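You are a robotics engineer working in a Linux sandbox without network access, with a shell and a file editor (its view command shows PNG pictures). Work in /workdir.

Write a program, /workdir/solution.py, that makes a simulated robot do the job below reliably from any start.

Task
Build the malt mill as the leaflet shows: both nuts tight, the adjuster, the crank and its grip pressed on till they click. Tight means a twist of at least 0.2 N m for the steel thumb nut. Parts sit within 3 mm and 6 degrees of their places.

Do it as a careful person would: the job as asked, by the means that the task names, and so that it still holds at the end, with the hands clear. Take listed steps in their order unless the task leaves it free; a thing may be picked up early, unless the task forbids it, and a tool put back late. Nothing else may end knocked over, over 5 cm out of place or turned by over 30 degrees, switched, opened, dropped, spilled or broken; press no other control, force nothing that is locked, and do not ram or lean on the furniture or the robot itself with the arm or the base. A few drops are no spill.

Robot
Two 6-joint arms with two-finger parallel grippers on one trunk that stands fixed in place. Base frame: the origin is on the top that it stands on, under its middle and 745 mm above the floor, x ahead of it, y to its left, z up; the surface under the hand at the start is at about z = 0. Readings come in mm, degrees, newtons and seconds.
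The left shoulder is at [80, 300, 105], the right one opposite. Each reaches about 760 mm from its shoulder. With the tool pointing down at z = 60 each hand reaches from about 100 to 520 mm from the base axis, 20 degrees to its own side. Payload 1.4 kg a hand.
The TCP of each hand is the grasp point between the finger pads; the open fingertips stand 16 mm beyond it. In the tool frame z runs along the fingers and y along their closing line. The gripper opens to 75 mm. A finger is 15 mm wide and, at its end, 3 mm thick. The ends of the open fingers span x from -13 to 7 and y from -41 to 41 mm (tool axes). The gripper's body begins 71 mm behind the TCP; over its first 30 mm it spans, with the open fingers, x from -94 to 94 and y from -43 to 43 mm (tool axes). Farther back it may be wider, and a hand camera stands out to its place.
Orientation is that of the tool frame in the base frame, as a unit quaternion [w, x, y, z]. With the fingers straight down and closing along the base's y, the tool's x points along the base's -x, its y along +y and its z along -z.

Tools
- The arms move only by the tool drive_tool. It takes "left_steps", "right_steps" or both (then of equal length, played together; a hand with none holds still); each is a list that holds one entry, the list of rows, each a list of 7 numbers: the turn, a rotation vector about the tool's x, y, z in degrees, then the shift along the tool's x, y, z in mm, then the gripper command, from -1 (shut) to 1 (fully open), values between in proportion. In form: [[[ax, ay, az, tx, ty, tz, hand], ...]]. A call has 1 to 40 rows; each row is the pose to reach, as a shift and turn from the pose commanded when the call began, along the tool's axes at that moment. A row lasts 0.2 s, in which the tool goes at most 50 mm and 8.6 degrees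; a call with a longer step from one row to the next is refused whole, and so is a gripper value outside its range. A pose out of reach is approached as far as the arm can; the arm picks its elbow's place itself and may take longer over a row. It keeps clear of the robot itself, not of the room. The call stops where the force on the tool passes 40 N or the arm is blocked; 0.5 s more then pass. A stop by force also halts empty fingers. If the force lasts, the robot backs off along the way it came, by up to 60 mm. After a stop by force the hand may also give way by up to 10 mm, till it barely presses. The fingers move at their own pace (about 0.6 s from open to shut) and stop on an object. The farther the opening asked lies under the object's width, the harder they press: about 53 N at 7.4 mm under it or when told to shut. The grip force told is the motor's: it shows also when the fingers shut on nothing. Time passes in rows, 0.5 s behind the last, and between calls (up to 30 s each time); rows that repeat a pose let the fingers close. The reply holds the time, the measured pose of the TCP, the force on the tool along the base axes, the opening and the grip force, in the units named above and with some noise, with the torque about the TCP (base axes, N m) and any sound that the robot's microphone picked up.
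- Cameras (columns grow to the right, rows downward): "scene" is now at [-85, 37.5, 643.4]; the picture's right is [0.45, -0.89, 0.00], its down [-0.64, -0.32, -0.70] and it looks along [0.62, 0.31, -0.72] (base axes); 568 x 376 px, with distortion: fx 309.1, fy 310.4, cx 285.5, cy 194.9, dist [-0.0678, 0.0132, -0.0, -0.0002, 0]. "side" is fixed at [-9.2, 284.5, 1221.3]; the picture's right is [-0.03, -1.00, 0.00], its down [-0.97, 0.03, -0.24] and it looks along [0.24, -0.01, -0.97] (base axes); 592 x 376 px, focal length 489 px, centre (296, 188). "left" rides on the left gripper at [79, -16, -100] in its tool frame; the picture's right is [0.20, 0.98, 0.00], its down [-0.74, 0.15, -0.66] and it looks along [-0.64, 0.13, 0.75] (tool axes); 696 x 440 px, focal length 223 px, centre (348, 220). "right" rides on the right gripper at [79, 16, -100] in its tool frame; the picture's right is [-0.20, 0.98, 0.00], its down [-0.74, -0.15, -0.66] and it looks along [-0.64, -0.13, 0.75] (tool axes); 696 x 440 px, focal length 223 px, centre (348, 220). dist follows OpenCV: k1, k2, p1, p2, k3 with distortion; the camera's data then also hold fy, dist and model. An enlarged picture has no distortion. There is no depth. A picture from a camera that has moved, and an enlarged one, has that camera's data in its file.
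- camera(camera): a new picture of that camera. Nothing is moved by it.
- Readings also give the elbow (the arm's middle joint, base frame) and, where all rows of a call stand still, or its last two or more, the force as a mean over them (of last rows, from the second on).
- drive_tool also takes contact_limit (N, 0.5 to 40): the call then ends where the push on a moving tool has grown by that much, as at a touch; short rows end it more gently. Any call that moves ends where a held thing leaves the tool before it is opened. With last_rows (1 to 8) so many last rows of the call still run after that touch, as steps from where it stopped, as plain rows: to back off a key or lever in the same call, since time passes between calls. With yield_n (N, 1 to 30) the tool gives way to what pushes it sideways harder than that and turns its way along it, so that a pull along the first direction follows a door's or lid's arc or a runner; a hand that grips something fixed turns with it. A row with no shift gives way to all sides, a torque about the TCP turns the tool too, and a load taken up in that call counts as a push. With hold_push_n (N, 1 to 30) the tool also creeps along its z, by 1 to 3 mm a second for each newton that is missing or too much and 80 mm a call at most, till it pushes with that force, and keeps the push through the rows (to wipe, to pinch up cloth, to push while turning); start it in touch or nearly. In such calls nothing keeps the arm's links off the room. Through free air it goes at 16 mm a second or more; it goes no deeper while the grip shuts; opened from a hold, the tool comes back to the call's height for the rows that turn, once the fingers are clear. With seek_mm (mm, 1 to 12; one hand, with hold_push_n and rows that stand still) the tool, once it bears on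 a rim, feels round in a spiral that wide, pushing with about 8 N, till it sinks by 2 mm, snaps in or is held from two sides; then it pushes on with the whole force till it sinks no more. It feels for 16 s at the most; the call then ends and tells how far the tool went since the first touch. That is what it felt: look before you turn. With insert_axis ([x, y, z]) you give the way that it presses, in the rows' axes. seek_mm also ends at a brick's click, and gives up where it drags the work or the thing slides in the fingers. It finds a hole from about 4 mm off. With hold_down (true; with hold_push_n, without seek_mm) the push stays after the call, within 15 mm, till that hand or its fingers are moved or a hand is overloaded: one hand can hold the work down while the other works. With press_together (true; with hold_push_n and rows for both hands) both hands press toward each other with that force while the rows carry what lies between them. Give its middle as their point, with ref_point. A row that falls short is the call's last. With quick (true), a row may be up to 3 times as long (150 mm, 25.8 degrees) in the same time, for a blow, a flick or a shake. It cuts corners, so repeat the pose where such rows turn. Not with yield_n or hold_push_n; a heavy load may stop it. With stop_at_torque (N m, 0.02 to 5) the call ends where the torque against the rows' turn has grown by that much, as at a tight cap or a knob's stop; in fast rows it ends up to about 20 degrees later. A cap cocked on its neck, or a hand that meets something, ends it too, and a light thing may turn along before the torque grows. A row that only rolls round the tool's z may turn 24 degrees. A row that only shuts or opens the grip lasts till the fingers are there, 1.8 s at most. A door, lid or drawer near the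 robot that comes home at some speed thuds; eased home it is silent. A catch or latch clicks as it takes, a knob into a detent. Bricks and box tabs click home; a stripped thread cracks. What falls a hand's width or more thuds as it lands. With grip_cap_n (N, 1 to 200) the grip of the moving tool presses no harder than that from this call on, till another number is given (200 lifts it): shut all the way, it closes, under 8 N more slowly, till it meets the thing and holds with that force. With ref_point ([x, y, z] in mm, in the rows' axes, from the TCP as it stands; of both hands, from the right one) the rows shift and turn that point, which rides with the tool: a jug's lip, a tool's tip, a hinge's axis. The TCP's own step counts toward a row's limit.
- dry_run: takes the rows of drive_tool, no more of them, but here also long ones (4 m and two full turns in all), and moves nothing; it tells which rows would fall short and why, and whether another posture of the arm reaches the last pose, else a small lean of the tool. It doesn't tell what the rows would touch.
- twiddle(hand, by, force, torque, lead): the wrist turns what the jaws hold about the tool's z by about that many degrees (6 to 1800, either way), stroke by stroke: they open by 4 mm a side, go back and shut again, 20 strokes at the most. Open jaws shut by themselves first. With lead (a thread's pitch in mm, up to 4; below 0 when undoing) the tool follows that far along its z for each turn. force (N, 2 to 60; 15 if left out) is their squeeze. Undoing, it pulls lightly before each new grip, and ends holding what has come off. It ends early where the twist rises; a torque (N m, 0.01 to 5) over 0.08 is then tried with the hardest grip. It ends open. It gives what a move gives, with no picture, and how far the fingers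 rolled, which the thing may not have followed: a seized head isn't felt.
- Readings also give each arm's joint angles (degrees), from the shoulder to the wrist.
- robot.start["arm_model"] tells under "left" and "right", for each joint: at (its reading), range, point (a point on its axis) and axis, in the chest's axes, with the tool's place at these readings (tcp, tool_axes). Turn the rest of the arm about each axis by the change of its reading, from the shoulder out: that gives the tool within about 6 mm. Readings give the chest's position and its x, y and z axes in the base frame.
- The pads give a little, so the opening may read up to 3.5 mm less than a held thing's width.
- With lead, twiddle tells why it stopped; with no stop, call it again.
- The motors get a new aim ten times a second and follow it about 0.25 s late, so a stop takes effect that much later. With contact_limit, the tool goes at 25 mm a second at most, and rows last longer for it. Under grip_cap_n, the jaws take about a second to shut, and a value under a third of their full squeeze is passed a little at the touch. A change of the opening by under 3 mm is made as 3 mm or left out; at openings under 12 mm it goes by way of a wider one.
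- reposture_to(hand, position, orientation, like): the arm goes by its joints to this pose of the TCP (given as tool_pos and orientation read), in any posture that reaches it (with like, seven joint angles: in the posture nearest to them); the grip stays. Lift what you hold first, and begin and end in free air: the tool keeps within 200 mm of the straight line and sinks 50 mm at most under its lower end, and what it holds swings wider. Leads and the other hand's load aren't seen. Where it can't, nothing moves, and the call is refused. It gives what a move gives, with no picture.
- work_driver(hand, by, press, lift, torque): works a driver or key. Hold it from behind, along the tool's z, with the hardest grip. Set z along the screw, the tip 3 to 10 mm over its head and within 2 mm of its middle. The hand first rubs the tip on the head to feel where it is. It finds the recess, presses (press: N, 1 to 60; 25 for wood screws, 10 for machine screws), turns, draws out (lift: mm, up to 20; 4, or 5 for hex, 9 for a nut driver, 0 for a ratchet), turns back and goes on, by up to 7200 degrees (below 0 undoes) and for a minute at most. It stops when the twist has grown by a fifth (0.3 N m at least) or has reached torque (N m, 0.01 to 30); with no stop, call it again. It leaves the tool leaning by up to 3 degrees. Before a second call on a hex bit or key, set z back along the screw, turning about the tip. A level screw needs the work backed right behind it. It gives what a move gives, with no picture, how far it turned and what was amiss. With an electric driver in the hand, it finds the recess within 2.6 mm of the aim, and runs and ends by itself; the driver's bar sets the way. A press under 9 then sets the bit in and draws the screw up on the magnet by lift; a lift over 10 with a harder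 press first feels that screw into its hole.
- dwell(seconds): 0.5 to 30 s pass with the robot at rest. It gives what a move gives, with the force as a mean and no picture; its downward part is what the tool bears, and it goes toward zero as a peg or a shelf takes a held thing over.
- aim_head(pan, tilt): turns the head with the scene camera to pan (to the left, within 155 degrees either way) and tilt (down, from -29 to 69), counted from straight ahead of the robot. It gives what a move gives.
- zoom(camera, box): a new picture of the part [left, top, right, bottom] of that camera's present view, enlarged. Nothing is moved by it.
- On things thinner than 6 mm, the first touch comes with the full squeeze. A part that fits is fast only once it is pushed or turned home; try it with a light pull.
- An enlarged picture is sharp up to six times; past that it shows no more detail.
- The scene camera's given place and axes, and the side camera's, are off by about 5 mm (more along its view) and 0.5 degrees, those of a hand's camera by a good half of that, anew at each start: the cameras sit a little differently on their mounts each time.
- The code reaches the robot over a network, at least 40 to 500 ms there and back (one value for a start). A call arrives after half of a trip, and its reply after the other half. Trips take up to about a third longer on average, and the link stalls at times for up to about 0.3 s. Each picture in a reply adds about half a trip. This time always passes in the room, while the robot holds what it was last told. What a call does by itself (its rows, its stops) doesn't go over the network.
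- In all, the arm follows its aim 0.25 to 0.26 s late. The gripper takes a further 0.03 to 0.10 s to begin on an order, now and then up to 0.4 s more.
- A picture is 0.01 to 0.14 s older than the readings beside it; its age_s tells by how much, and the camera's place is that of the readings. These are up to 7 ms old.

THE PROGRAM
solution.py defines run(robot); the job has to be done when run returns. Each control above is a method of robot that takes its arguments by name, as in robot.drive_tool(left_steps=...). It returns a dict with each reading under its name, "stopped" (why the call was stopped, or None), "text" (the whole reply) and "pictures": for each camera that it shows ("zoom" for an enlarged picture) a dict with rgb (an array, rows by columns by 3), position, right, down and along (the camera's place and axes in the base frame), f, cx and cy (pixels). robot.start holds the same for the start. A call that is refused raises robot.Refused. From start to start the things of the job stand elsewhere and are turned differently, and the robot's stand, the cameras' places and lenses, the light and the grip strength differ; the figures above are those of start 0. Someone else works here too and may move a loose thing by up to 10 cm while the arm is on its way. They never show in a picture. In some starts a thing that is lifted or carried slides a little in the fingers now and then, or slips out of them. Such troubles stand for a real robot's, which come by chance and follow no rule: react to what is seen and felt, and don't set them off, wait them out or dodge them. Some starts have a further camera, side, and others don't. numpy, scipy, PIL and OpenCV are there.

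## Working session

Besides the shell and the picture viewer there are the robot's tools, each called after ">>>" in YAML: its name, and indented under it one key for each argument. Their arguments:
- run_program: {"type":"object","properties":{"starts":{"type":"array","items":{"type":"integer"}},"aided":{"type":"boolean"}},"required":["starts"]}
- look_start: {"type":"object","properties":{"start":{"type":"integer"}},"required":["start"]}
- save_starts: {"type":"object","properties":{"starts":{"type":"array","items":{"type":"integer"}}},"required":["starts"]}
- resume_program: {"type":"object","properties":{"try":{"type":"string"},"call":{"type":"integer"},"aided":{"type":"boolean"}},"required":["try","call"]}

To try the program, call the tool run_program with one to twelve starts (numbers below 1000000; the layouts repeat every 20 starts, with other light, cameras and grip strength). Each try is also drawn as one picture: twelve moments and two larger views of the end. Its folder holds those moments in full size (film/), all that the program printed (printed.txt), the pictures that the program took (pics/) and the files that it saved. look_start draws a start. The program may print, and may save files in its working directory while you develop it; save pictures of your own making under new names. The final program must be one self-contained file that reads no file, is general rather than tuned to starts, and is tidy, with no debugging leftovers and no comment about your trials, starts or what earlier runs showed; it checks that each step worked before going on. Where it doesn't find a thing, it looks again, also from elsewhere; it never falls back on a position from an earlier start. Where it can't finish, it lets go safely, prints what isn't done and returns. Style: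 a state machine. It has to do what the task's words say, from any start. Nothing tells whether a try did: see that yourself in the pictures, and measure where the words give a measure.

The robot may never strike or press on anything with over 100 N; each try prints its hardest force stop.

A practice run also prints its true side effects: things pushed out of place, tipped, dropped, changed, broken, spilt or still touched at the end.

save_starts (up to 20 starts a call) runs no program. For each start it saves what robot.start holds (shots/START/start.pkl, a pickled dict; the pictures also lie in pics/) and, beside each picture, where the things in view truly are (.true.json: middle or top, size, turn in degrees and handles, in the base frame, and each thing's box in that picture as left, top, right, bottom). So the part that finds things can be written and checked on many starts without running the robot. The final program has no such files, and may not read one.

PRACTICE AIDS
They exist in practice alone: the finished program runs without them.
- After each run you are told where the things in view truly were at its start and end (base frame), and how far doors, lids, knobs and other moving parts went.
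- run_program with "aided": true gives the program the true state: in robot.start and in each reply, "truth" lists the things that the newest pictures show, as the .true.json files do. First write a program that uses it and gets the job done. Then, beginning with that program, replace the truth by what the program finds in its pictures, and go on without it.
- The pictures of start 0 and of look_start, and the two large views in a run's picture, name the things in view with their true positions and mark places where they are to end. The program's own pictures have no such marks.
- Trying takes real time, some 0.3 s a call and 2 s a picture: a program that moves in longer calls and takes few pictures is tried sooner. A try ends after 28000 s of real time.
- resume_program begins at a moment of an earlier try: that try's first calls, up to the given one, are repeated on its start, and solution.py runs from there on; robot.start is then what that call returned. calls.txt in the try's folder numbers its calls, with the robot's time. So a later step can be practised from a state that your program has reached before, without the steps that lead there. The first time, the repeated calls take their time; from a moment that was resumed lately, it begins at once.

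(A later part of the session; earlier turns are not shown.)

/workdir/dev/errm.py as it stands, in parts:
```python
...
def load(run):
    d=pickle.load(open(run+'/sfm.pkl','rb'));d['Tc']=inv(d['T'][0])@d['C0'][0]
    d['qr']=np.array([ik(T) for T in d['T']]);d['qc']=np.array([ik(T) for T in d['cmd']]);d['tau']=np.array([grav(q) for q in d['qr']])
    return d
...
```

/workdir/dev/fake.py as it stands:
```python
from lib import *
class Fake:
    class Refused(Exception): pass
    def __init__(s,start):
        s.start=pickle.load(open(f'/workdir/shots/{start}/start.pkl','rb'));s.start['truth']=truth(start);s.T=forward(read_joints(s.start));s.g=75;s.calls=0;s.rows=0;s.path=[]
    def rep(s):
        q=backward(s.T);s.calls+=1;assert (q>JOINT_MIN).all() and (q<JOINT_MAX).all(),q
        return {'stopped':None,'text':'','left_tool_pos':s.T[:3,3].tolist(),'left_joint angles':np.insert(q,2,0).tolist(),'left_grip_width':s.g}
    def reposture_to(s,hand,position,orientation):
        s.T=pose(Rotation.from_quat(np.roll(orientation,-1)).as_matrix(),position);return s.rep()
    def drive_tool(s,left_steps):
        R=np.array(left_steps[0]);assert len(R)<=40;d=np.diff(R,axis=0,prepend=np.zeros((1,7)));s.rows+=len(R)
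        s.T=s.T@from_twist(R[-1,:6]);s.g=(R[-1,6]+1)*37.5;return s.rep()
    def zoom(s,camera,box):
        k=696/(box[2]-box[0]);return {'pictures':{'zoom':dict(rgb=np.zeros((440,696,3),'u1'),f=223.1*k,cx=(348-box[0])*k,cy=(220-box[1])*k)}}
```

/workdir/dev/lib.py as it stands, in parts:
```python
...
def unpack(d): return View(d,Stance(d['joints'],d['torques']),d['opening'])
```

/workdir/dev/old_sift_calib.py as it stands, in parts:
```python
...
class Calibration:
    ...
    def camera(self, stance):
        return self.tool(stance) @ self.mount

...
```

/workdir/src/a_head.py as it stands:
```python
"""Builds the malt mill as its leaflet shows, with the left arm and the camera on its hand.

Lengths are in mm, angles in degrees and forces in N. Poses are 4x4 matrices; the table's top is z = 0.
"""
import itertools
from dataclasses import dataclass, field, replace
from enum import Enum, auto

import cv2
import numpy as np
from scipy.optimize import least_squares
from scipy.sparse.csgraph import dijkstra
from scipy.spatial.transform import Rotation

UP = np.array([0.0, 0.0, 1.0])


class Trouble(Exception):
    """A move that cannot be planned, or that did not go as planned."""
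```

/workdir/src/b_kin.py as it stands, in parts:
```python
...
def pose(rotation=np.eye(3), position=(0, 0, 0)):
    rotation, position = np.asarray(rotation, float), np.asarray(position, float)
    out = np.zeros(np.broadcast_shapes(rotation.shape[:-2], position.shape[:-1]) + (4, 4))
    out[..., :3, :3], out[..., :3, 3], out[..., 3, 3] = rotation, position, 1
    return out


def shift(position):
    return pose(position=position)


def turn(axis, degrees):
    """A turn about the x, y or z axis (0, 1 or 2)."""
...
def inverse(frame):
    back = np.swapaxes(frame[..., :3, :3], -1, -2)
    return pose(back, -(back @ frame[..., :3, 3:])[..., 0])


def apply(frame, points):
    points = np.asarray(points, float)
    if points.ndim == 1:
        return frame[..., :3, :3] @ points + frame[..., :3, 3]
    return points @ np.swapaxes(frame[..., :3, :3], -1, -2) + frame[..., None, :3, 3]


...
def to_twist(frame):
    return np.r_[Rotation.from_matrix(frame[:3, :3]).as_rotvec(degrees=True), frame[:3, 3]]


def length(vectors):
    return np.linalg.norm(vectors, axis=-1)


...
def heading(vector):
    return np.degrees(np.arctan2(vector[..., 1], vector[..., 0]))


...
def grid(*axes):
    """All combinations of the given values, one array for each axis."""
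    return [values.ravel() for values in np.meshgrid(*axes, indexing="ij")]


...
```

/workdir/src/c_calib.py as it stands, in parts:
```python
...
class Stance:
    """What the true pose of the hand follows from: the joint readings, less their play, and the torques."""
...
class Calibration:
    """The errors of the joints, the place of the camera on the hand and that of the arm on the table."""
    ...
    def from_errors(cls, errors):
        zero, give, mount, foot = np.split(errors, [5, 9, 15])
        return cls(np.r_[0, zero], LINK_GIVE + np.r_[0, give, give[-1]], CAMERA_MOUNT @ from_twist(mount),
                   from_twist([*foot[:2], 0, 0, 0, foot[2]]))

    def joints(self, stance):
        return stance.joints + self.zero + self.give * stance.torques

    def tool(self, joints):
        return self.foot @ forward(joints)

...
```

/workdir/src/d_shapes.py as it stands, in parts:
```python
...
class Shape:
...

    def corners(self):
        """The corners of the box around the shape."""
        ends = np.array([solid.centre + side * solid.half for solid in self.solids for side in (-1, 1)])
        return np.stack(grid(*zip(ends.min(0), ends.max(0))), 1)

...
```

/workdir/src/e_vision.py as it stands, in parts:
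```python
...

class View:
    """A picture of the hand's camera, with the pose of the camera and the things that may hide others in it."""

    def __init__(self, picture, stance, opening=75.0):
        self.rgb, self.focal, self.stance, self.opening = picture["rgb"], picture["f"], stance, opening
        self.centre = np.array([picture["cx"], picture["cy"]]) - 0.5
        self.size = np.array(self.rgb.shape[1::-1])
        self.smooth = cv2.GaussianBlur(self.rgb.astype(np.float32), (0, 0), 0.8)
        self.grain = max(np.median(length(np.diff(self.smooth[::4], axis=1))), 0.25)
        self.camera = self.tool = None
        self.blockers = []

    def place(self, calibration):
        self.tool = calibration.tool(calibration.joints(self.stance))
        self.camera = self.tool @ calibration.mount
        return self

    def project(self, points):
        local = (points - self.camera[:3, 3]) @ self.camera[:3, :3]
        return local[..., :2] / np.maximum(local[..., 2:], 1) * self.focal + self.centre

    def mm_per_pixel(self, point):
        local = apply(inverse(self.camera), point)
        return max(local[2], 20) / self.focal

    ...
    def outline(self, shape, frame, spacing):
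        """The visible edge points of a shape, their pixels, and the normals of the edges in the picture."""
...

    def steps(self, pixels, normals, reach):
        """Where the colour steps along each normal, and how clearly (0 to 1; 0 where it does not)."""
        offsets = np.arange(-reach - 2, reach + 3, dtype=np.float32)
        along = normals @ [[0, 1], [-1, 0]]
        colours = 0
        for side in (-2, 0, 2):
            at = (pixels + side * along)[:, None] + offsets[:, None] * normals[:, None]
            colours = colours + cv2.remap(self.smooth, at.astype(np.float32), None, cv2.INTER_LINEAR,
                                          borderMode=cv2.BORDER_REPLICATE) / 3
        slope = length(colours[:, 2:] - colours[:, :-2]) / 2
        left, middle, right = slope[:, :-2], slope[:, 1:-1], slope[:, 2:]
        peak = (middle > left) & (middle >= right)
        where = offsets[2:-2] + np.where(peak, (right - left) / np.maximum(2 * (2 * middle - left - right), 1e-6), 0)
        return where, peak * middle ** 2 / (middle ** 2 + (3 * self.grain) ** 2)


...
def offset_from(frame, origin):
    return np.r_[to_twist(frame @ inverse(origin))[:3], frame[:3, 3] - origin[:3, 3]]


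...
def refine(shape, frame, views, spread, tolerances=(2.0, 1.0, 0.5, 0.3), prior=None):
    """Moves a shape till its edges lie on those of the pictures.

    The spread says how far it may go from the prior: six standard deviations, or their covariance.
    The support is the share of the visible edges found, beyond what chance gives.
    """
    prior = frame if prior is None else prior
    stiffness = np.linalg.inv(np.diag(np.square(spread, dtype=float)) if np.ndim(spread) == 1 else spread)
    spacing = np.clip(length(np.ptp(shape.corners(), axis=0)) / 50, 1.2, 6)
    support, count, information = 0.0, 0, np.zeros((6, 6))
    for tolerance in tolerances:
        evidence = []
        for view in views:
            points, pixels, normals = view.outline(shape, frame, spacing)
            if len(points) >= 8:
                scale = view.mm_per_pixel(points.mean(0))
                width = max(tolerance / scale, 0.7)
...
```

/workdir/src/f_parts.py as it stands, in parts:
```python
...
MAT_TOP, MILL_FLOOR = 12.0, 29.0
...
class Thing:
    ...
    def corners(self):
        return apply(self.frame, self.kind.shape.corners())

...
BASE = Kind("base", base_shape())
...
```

View /tmp/a.png

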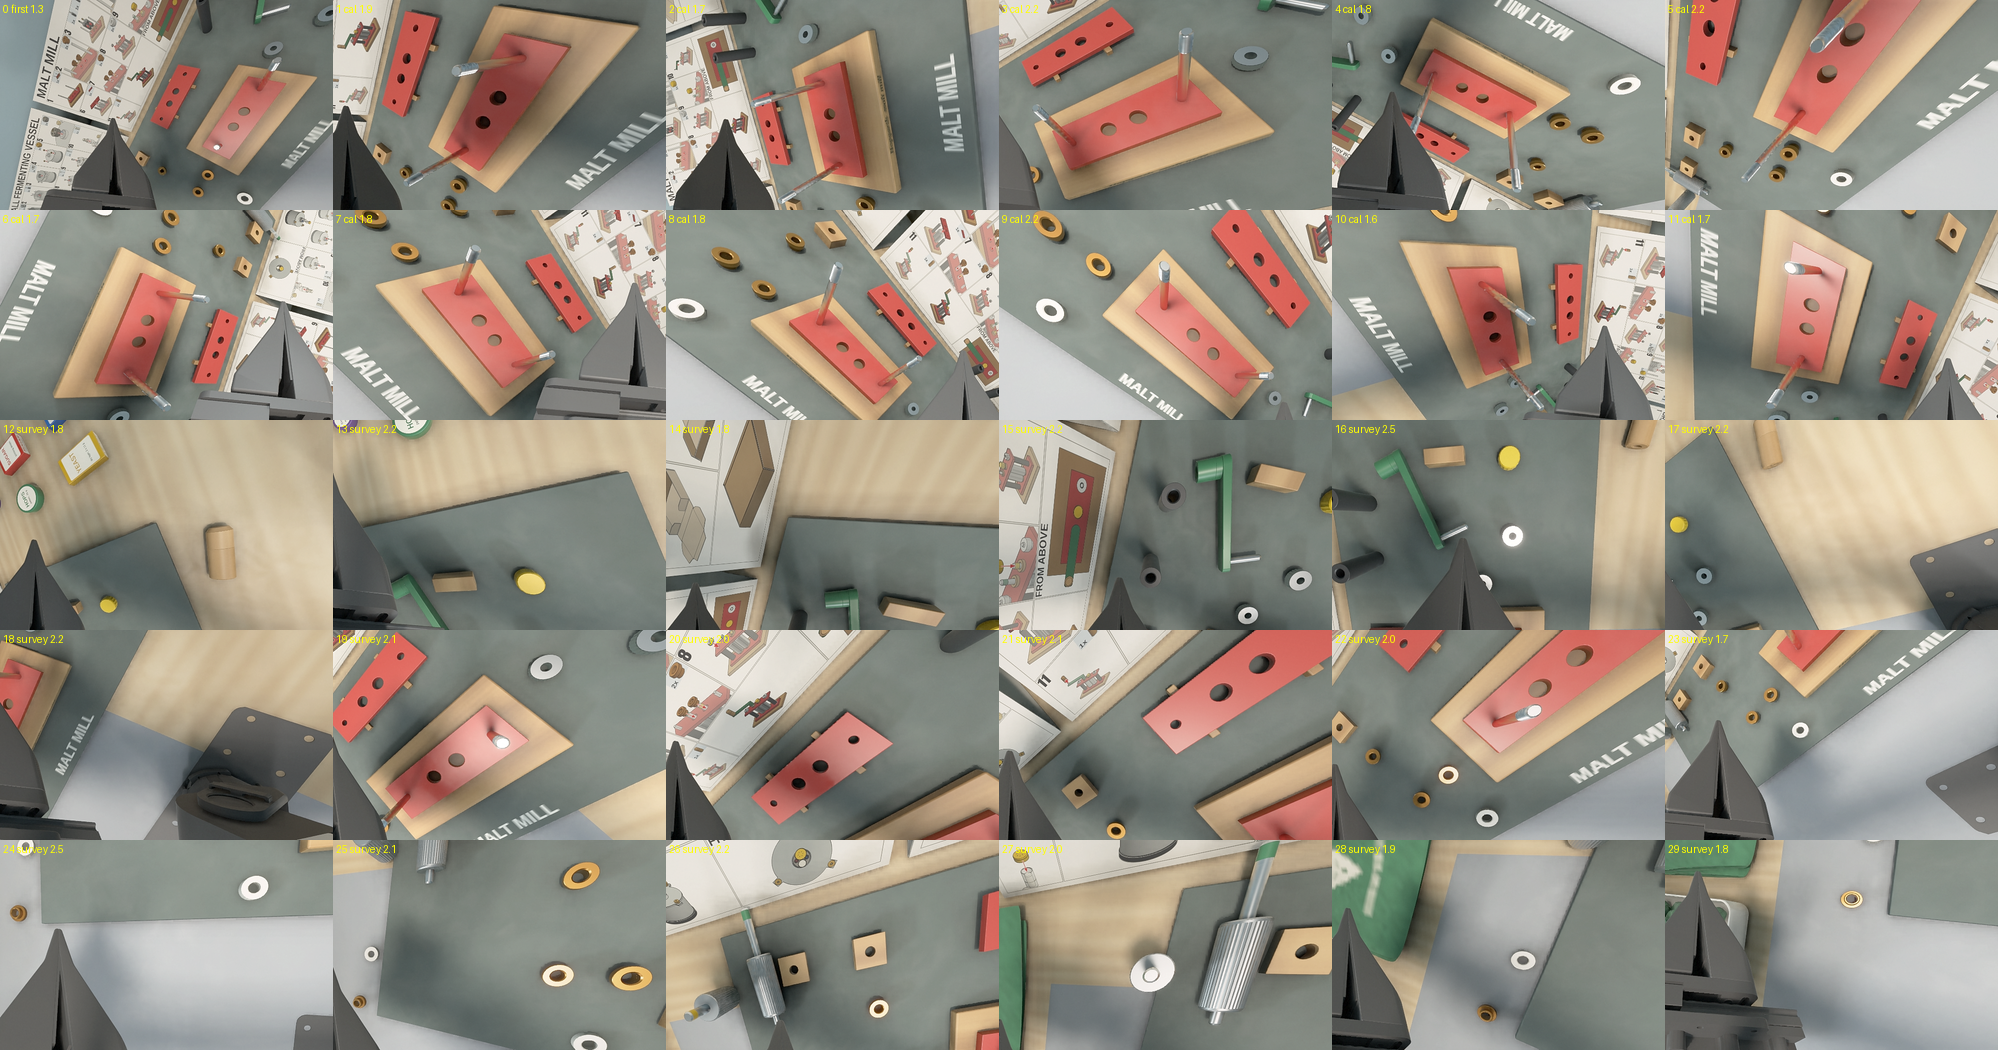

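```bash
cd /workdir
python3 - <<'E'
s=open('/workdir/src/e_vision.py').read()
s=s.replace('''class View:
''','''def edge_field(image, faint):
    """For each pixel the way of its edge, as a complex number of twice the angle that is near 1 for a clear edge."""
    across, down = [cv2.Sobel(image, cv2.CV_32F, *order, scale=1 / 8) for order in ((1, 0), (0, 1))]
    xx, xy, yy = [cv2.transform(a * b, np.ones((1, 3))) for a, b in ((across, across), (across, down), (down, down))]
    return (xx - yy + 2j * xy) / (xx + yy + np.float32(faint) ** 2)


def doubled(normals):
    return (normals[..., 0] + 1j * normals[..., 1]) ** 2


class View:
''')
s=s.replace('''        self.blockers = []
''','''        self.blockers, self.fields = [], {}
''')
s=s.replace('''    def steps(self''','''    def agreement(self, shape, frames, blur):
        """How well the edges of the shape lie on the picture's in each of some like poses, and how many count."""
        middle = frames[len(frames) // 2]
        points, _, normals = self.outline(shape, middle, shape.size / 25)
        if len(points) < 8:
            return np.zeros(len(frames)), 0
        step = max(round(0.7 * blur / self.mm_per_pixel(points.mean(0))), 1)
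        if step not in self.fields:
            small = cv2.resize(self.smooth, None, fx=1 / step, fy=1 / step, interpolation=cv2.INTER_AREA)
            self.fields[step] = np.pad(edge_field(small, 1.5 + self.grain), 1)
        edges = self.fields[step]
        pixels = (self.project(apply(frames @ inverse(middle), points)) + 0.5) / step + 1
        columns, rows = np.moveaxis(np.clip(pixels, 0, np.array(edges.shape[::-1]) - 1).astype(int), -1, 0)
        return (edges[rows, columns] * doubled(normals).conj()).real.sum(1), len(points)

    def steps(self''')
s=s.replace("np.clip(length(np.ptp(shape.corners(), axis=0)) / 50, 1.2, 6)","np.clip(shape.size / 50, 1.2, 6)")
s+='''

def best_of(shape, frames, views, blur=1.5):
    """The one of some like poses that agrees best with the pictures, and how well (up to 1)."""
    sums, counts = zip(*[view.agreement(shape, frames, blur) for view in views])
    scores = np.sum(sums, 0) / max(sum(counts), 1)
    return frames[scores.argmax()], scores.max()


def displaced(frame, reach, step, yaws=(0,)):
    """The frame shifted sideways by all multiples of the step within the reach, and turned about the upright."""
    offsets = np.arange(-(reach // step), reach // step + 1) * step
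    x, y, yaw = grid(offsets, offsets, yaws)
    return pose(turn(2, yaw)[:, :3, :3] @ frame[:3, :3], frame[:3, 3] + np.c_[x, y, 0 * x])
'''
open('/workdir/src/e_vision.py','w').write(s)
s=open('/workdir/src/d_shapes.py').read()
s=s.replace('''    def corners(self):
        """The corners''','''    @cached_property
    def size(self):
        return length(np.ptp(self.corners, axis=0))

    @cached_property
    def corners(self):
        """The corners''')
open('/workdir/src/d_shapes.py','w').write(s)
s=open('/workdir/src/f_parts.py').read()
s=s.replace("self.kind.shape.corners()","self.kind.shape.corners")
open('/workdir/src/f_parts.py','w').write(s)
s=open('/workdir/src/a_head.py').read()
s=s.replace("from enum import Enum, auto\n","from enum import Enum, auto\nfrom functools import cached_property\n").replace("from scipy.optimize","from scipy import fft, ndimage\nfrom scipy.optimize")
open('/workdir/src/a_head.py','w').write(s)
E
cat > src/j_find.py <<'E'


# ---------------------------------------------------------------- calibrating on the mill's base

def level(place):
    """The pose of the base that stands on the mat at x, y and a heading."""
    return shift([*place[:2], MAT_TOP + MILL_FLOOR]) @ turn(2, place[2])


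def laid_flat(view, height, middle, cell, count):
    """The picture laid onto a level plane, as a square around the middle whose columns go along x and rows along y."""
    corner = np.r_[middle[:2] - cell * (count - 1) / 2, height]
    lens = np.array([[view.focal, 0, view.centre[0]], [0, view.focal, view.centre[1]], [0, 0, 1]])
    to_pixels = lens @ view.camera[:3, :3].T @ np.c_[[cell, 0, 0], [0, cell, 0], corner - view.camera[:3, 3]]
    return cv2.warpPerspective(view.smooth, to_pixels, (count, count), flags=cv2.INTER_LINEAR | cv2.WARP_INVERSE_MAP,
                               borderValue=[np.nan] * 3), corner


def spot_base(view, middle):
    """The pose of the base, found from its red plate, or None."""
    flat, corner = laid_flat(view, MAT_TOP + MILL_FLOOR, middle, 2, 300)
    red, green, blue = np.moveaxis(np.nan_to_num(flat), -1, 0)
    mask = (red > 1.12 * green + 8) & (green - blue < 0.45 * (red - green))
    mask = cv2.morphologyEx(mask.astype(np.uint8), cv2.MORPH_OPEN, np.ones((3, 3)))
    fits = []
    for contour in cv2.findContours(mask, cv2.RETR_EXTERNAL, cv2.CHAIN_APPROX_NONE)[0]:
        centre, sides, angle = cv2.minAreaRect(contour)
        if 50 < max(sides) < 110 and 18 < min(sides) < 45:
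            angle = (angle + 90 * (sides[1] > sides[0])) % 180
            guess = level([*corner[:2] + 2 * np.array(centre), angle])
            fits.append(sight_base(view, guess, 18))
    best = max(fits, key=lambda fit: fit.support, default=None)
    return best.frame if best and best.support > 0.45 else None


def sight_base(view, guess, reach):
    """Fits the base to one picture, in which it may lie off the guess by the reach."""
    frame = best_of(BASE.shape, displaced(guess, reach, 3, (-4, -2, 0, 2, 4)), [view], 3)[0]
    return refine(BASE.shape, frame, [view], [4, 4, 4, 15, 15, 15], (5, 3.5, 2, 1, 0.5, 0.3))


def calibrate(sightings):
    """The calibration and the pose of the base that best explain the sightings: (stance, base as the camera saw it)."""
    stances, seen = zip(*sightings)
    stance = Stance(np.array([s.joints for s in stances]), np.array([s.torques for s in stances]))
    count = len(Calibration.SPREAD)

    def bases(calibration):
        return calibration.tool(calibration.joints(stance)) @ calibration.mount @ np.array(seen)

    def misses(unknowns):
        found, base = bases(Calibration.from_errors(unknowns[:count] * Calibration.SPREAD)), level(unknowns[count:])
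        turns = Rotation.from_matrix(found[:, :3, :3] @ base[:3, :3].T).as_rotvec(degrees=True)
        errors = np.c_[turns / 0.12, (found[:, :3, 3] - base[:3, 3]) / 0.5].ravel()
        return np.r_[unknowns[:count], errors / (1 + (errors / 3) ** 2) ** 0.25]

    first = bases(Calibration())[0]
    unknowns = least_squares(misses, np.r_[np.zeros(count), first[:2, 3], heading(first[:3, 0])], method="lm").x
    return Calibration.from_errors(unknowns[:count] * Calibration.SPREAD), level(unknowns[count:])
E
cat > dev/t_cal.py <<'E'
from lib import *
for f in sorted(glob.glob('/workdir/runs/012*/views.pkl')):
    t0=time.time();V=[unpack(d) for d in pickle.load(open(f,'rb'))];c=Calibration();B=spot_base(V[0].place(c),np.array([340,310,30.]))
    if B is None: print(f,'NO BASE');continue
    S=[(V[0].stance,inverse(V[0].camera)@B)];c,B=calibrate(S);sup=[];jump=[]
    for k,v in enumerate(V[1:12]):
        r=sight_base(v.place(c),B,36 if k<4 else 9);sup.append(r.support);jump.append(length(r.frame[:3,3]-B[:3,3]))
        if r.support>.45: S.append((v.stance,inverse(v.camera)@r.frame));c,B=calibrate(S)
    E=np.array([offset_from(c.tool(c.joints(s))@c.mount@m,B) for s,m in S])
    print(f.split('/')[-2],len(S),'minsup %.2f'%min(sup),np.round(jump).astype(int),'res',E.std(0),'%.1fs'%(time.time()-t0))
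    print('   ',c.zero,c.give,to_twist(inverse(CAMERA_MOUNT)@c.mount),to_twist(c.foot)[[0,1,5]],B[:2,3],'%.1f'%heading(B[:3,0]))
    pickle.dump((c.__dict__,B),open(f.replace('views','cal'),'wb'))
E
python3 dev/t_cal.py
```

```text
/workdir/runs/012_start0/views.pkl NO BASE
012_start12 12 minsup 0.60 [6 5 1 4 2 3 0 2 3 1 1] res [0.22 0.23 0.12 0.46 0.66 0.48] 1.8s
    [ 0.    0.38  0.1   3.55 -1.05 -0.28] [0.   0.02 0.02 0.4  0.88 0.88] [ 0.05 -0.24  0.02 -3.82 -1.74 -6.88] [-0.32 -0.98 -2.56] [248.88 319.16] 89.5
012_start22 11 minsup 0.45 [5 9 4 1 2 5 3 5 2 1 2] res [0.59 0.16 0.12 0.79 0.58 1.15] 1.8s
    [ 0.    0.51  0.18  3.8   2.38 -2.26] [0.   0.04 0.01 0.22 1.21 1.21] [-0.05 -0.09  0.11 -1.32  2.5  -1.62] [-0.45 -1.15 -2.84] [297.32 327.08] 90.5
012_start29 12 minsup 0.56 [8 4 4 2 3 1 1 1 2 1 0] res [0.75 0.06 0.11 0.32 0.49 0.66] 1.9s
    [ 0.   -0.28  0.7   1.07  1.55  4.44] [0.   0.03 0.01 0.25 0.93 0.93] [-0.07  0.17 -0.04 -0.97 -1.39  0.61] [ 0.05 -0.55 -1.03] [308.55 320.27] 90.4
012_start3 12 minsup 0.49 [6 2 2 1 1 1 1 2 0 1 1] res [0.08 0.08 0.1  0.24 0.3  0.39] 1.8s
    [ 0.    0.63  0.33  0.34 -1.21 -1.71] [0.   0.03 0.01 0.26 0.87 0.87] [-0.17 -0.27 -0.08 -1.56  0.4   6.34] [-0.   -1.22 -2.35] [310.22 318.41] 89.9
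012_start38 12 minsup 0.56 [9 3 3 1 4 2 1 1 1 4 2] res [0.17 0.14 0.17 0.68 0.74 0.73] 1.6s
    [ 0.    0.04  0.22 -2.15 -3.15 -2.87] [0.   0.04 0.03 0.34 1.14 1.14] [-0.31  0.04  0.18  0.28 -0.49 -1.08] [ 0.14 -0.73 -0.7 ] [322.01 313.87] 89.0
012_start45 12 minsup 0.53 [2 4 1 1 2 2 0 3 1 1 1] res [0.1  0.1  0.11 0.36 0.55 0.49] 1.5s
    [ 0.    0.13 -0.22 -1.13  0.61  0.03] [0.   0.03 0.02 0.35 0.84 0.84] [-0.12 -0.31 -0.07 -3.95  0.76  1.32] [-0.27 -0.7  -0.25] [319.88 321.97] 90.2
/workdir/runs/012_start57/views.pkl NO BASE
012_start66 12 minsup 0.50 [3 4 2 1 1 1 0 4 1 1 1] res [0.11 0.08 0.12 0.23 0.67 0.81] 1.6s
    [ 0.    0.16  0.59  0.97  1.57 -1.82] [0.   0.03 0.02 0.31 1.2  1.2 ] [-0.04 -0.03  0.13 -0.92  1.32 -6.29] [ 0.05 -0.81 -0.97] [307.13 324.27] 90.4
012_start8 12 minsup 0.48 [6 2 1 2 1 1 1 1 1 0 0] res [0.07 0.1  0.09 0.29 0.33 0.3 ] 1.3s
    [ 0.    0.18  0.49  0.52  0.1  -1.11] [0.   0.03 0.01 0.31 0.89 0.89] [ 0.28 -0.2  -0.22  1.89  0.74  2.15] [ 0.01 -0.89 -1.53] [310.09 320.88] 90.1
```

```bash
cd /workdir && ls -la . src dev runs && wc -l src/* dev/*.py
```

```text
.:
total 40
drwxr-xr-x  8 agent agent 4096 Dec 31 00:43 .
drwxr-xr-x 22 root  root  4096 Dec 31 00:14 ..
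drwxr-xr-x  3 agent agent 4096 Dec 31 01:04 dev
drwxr-xr-x  2 agent agent 4096 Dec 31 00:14 pics
drwxr-xr-x 22 agent agent 4096 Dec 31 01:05 runs
drwxr-xr-x 32 agent agent 4096 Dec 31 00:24 shots
-rw-r--r--  1 agent agent 2110 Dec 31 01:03 solution.py
drwxr-xr-x  2 agent agent 4096 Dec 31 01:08 src
drwxr-xr-x  3 agent agent 4096 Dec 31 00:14 start0

dev:
total 104
drwxr-xr-x 3 agent agent 4096 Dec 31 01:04 .
drwxr-xr-x 8 agent agent 4096 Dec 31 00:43 ..
drwxr-xr-x 2 agent agent 4096 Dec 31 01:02 __pycache__
-rw-r--r-- 1 agent agent  449 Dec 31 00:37 cal0.py
-rw-r--r-- 1 agent agent 1299 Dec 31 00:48 d1.py
-rw-r--r-- 1 agent agent 3084 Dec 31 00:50 d2.py
-rw-r--r-- 1 agent agent 1000 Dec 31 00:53 d3.py
-rw-r--r-- 1 agent agent 2170 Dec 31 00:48 dims.py
-rw-r--r-- 1 agent agent 1343 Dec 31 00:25 e1.py
-rw-r--r-- 1 agent agent 1798 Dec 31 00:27 e2.py
-rw-r--r-- 1 agent agent 2817 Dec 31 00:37 e3.py
-rw-r--r-- 1 agent agent 2110 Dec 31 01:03 e4.py
-rw-r--r-- 1 agent agent 2191 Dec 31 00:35 errm.py
-rw-r--r-- 1 agent agent 1248 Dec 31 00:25 exp0.py
-rw-r--r-- 1 agent agent 1054 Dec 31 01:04 fake.py
-rw-r--r-- 1 agent agent 1129 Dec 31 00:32 g1.py
-rw-r--r-- 1 agent agent 1891 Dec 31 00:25 kin0.py
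-rw-r--r-- 1 agent agent 1472 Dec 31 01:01 lib.py
-rw-r--r-- 1 agent agent 5427 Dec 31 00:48 old_sift_calib.py
-rw-r--r-- 1 agent agent 4233 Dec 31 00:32 sfm.py
-rw-r--r-- 1 agent agent  758 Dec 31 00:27 sheet.py
-rw-r--r-- 1 agent agent  976 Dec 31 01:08 t_cal.py
-rw-r--r-- 1 agent agent  492 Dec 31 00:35 trk.py
-rw-r--r-- 1 agent agent  783 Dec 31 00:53 trk2.py

runs:
total 88
drwxr-xr-x 22 agent agent 4096 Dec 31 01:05 .
drwxr-xr-x  8 agent agent 4096 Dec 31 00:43 ..
drwxr-xr-x  3 agent agent 4096 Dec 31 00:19 002_start1
drwxr-xr-x  4 agent agent 4096 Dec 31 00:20 003_start0
drwxr-xr-x  4 agent agent 4096 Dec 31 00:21 004_start0
drwxr-xr-x  4 agent agent 4096 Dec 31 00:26 006_start0
drwxr-xr-x  4 agent agent 4096 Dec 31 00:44 007_start0
drwxr-xr-x  4 agent agent 4096 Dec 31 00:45 007_start24
drwxr-xr-x  4 agent agent 4096 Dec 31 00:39 008_start0
drwxr-xr-x  4 agent agent 4096 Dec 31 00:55 009_start0
drwxr-xr-x  4 agent agent 4096 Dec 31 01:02 010_start3
drwxr-xr-x  4 agent agent 4096 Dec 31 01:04 011_start3
drwxr-xr-x  4 agent agent 4096 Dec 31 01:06 012_start0
drwxr-xr-x  4 agent agent 4096 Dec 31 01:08 012_start12
drwxr-xr-x  4 agent agent 4096 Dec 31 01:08 012_start22
drwxr-xr-x  4 agent agent 4096 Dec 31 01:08 012_start29
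drwxr-xr-x  4 agent agent 4096 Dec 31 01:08 012_start3
drwxr-xr-x  4 agent agent 4096 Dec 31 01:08 012_start38
drwxr-xr-x  4 agent agent 4096 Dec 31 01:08 012_start45
drwxr-xr-x  4 agent agent 4096 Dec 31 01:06 012_start57
drwxr-xr-x  4 agent agent 4096 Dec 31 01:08 012_start66
drwxr-xr-x  4 agent agent 4096 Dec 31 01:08 012_start8

src:
total 72
drwxr-xr-x 2 agent agent 4096 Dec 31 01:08 .
drwxr-xr-x 8 agent agent 4096 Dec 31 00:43 ..
-rw-r--r-- 1 agent agent  656 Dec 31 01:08 a_head.py
-rw-r--r-- 1 agent agent 7110 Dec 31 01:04 b_kin.py
-rw-r--r-- 1 agent agent 2063 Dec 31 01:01 c_calib.py
-rw-r--r-- 1 agent agent 5397 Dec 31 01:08 d_shapes.py
-rw-r--r-- 1 agent agent 9732 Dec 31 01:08 e_vision.py
-rw-r--r-- 1 agent agent 2466 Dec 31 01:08 f_parts.py
-rw-r--r-- 1 agent agent 6400 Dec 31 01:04 g_room.py
-rw-r--r-- 1 agent agent 6086 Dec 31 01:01 h_arm.py
-rw-r--r-- 1 agent agent 2748 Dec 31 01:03 i_eye.py
-rw-r--r-- 1 agent agent 3236 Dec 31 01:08 j_find.py
   21 src/a_head.py
  181 src/b_kin.py
   48 src/c_calib.py
  109 src/d_shapes.py
  188 src/e_vision.py
   61 src/f_parts.py
  118 src/g_room.py
  125 src/h_arm.py
   55 src/i_eye.py
   59 src/j_find.py
    8 dev/cal0.py
   18 dev/d1.py
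   40 dev/d2.py
   19 dev/d3.py
   31 dev/dims.py
   20 dev/e1.py
   34 dev/e2.py
   41 dev/e3.py
   27 dev/e4.py
   39 dev/errm.py
   28 dev/exp0.py
   15 dev/fake.py
   21 dev/g1.py
   37 dev/kin0.py
   24 dev/lib.py
  106 dev/old_sift_calib.py
   68 dev/sfm.py
   13 dev/sheet.py
   12 dev/t_cal.py
    9 dev/trk.py
   16 dev/trk2.py
 1591 total
```

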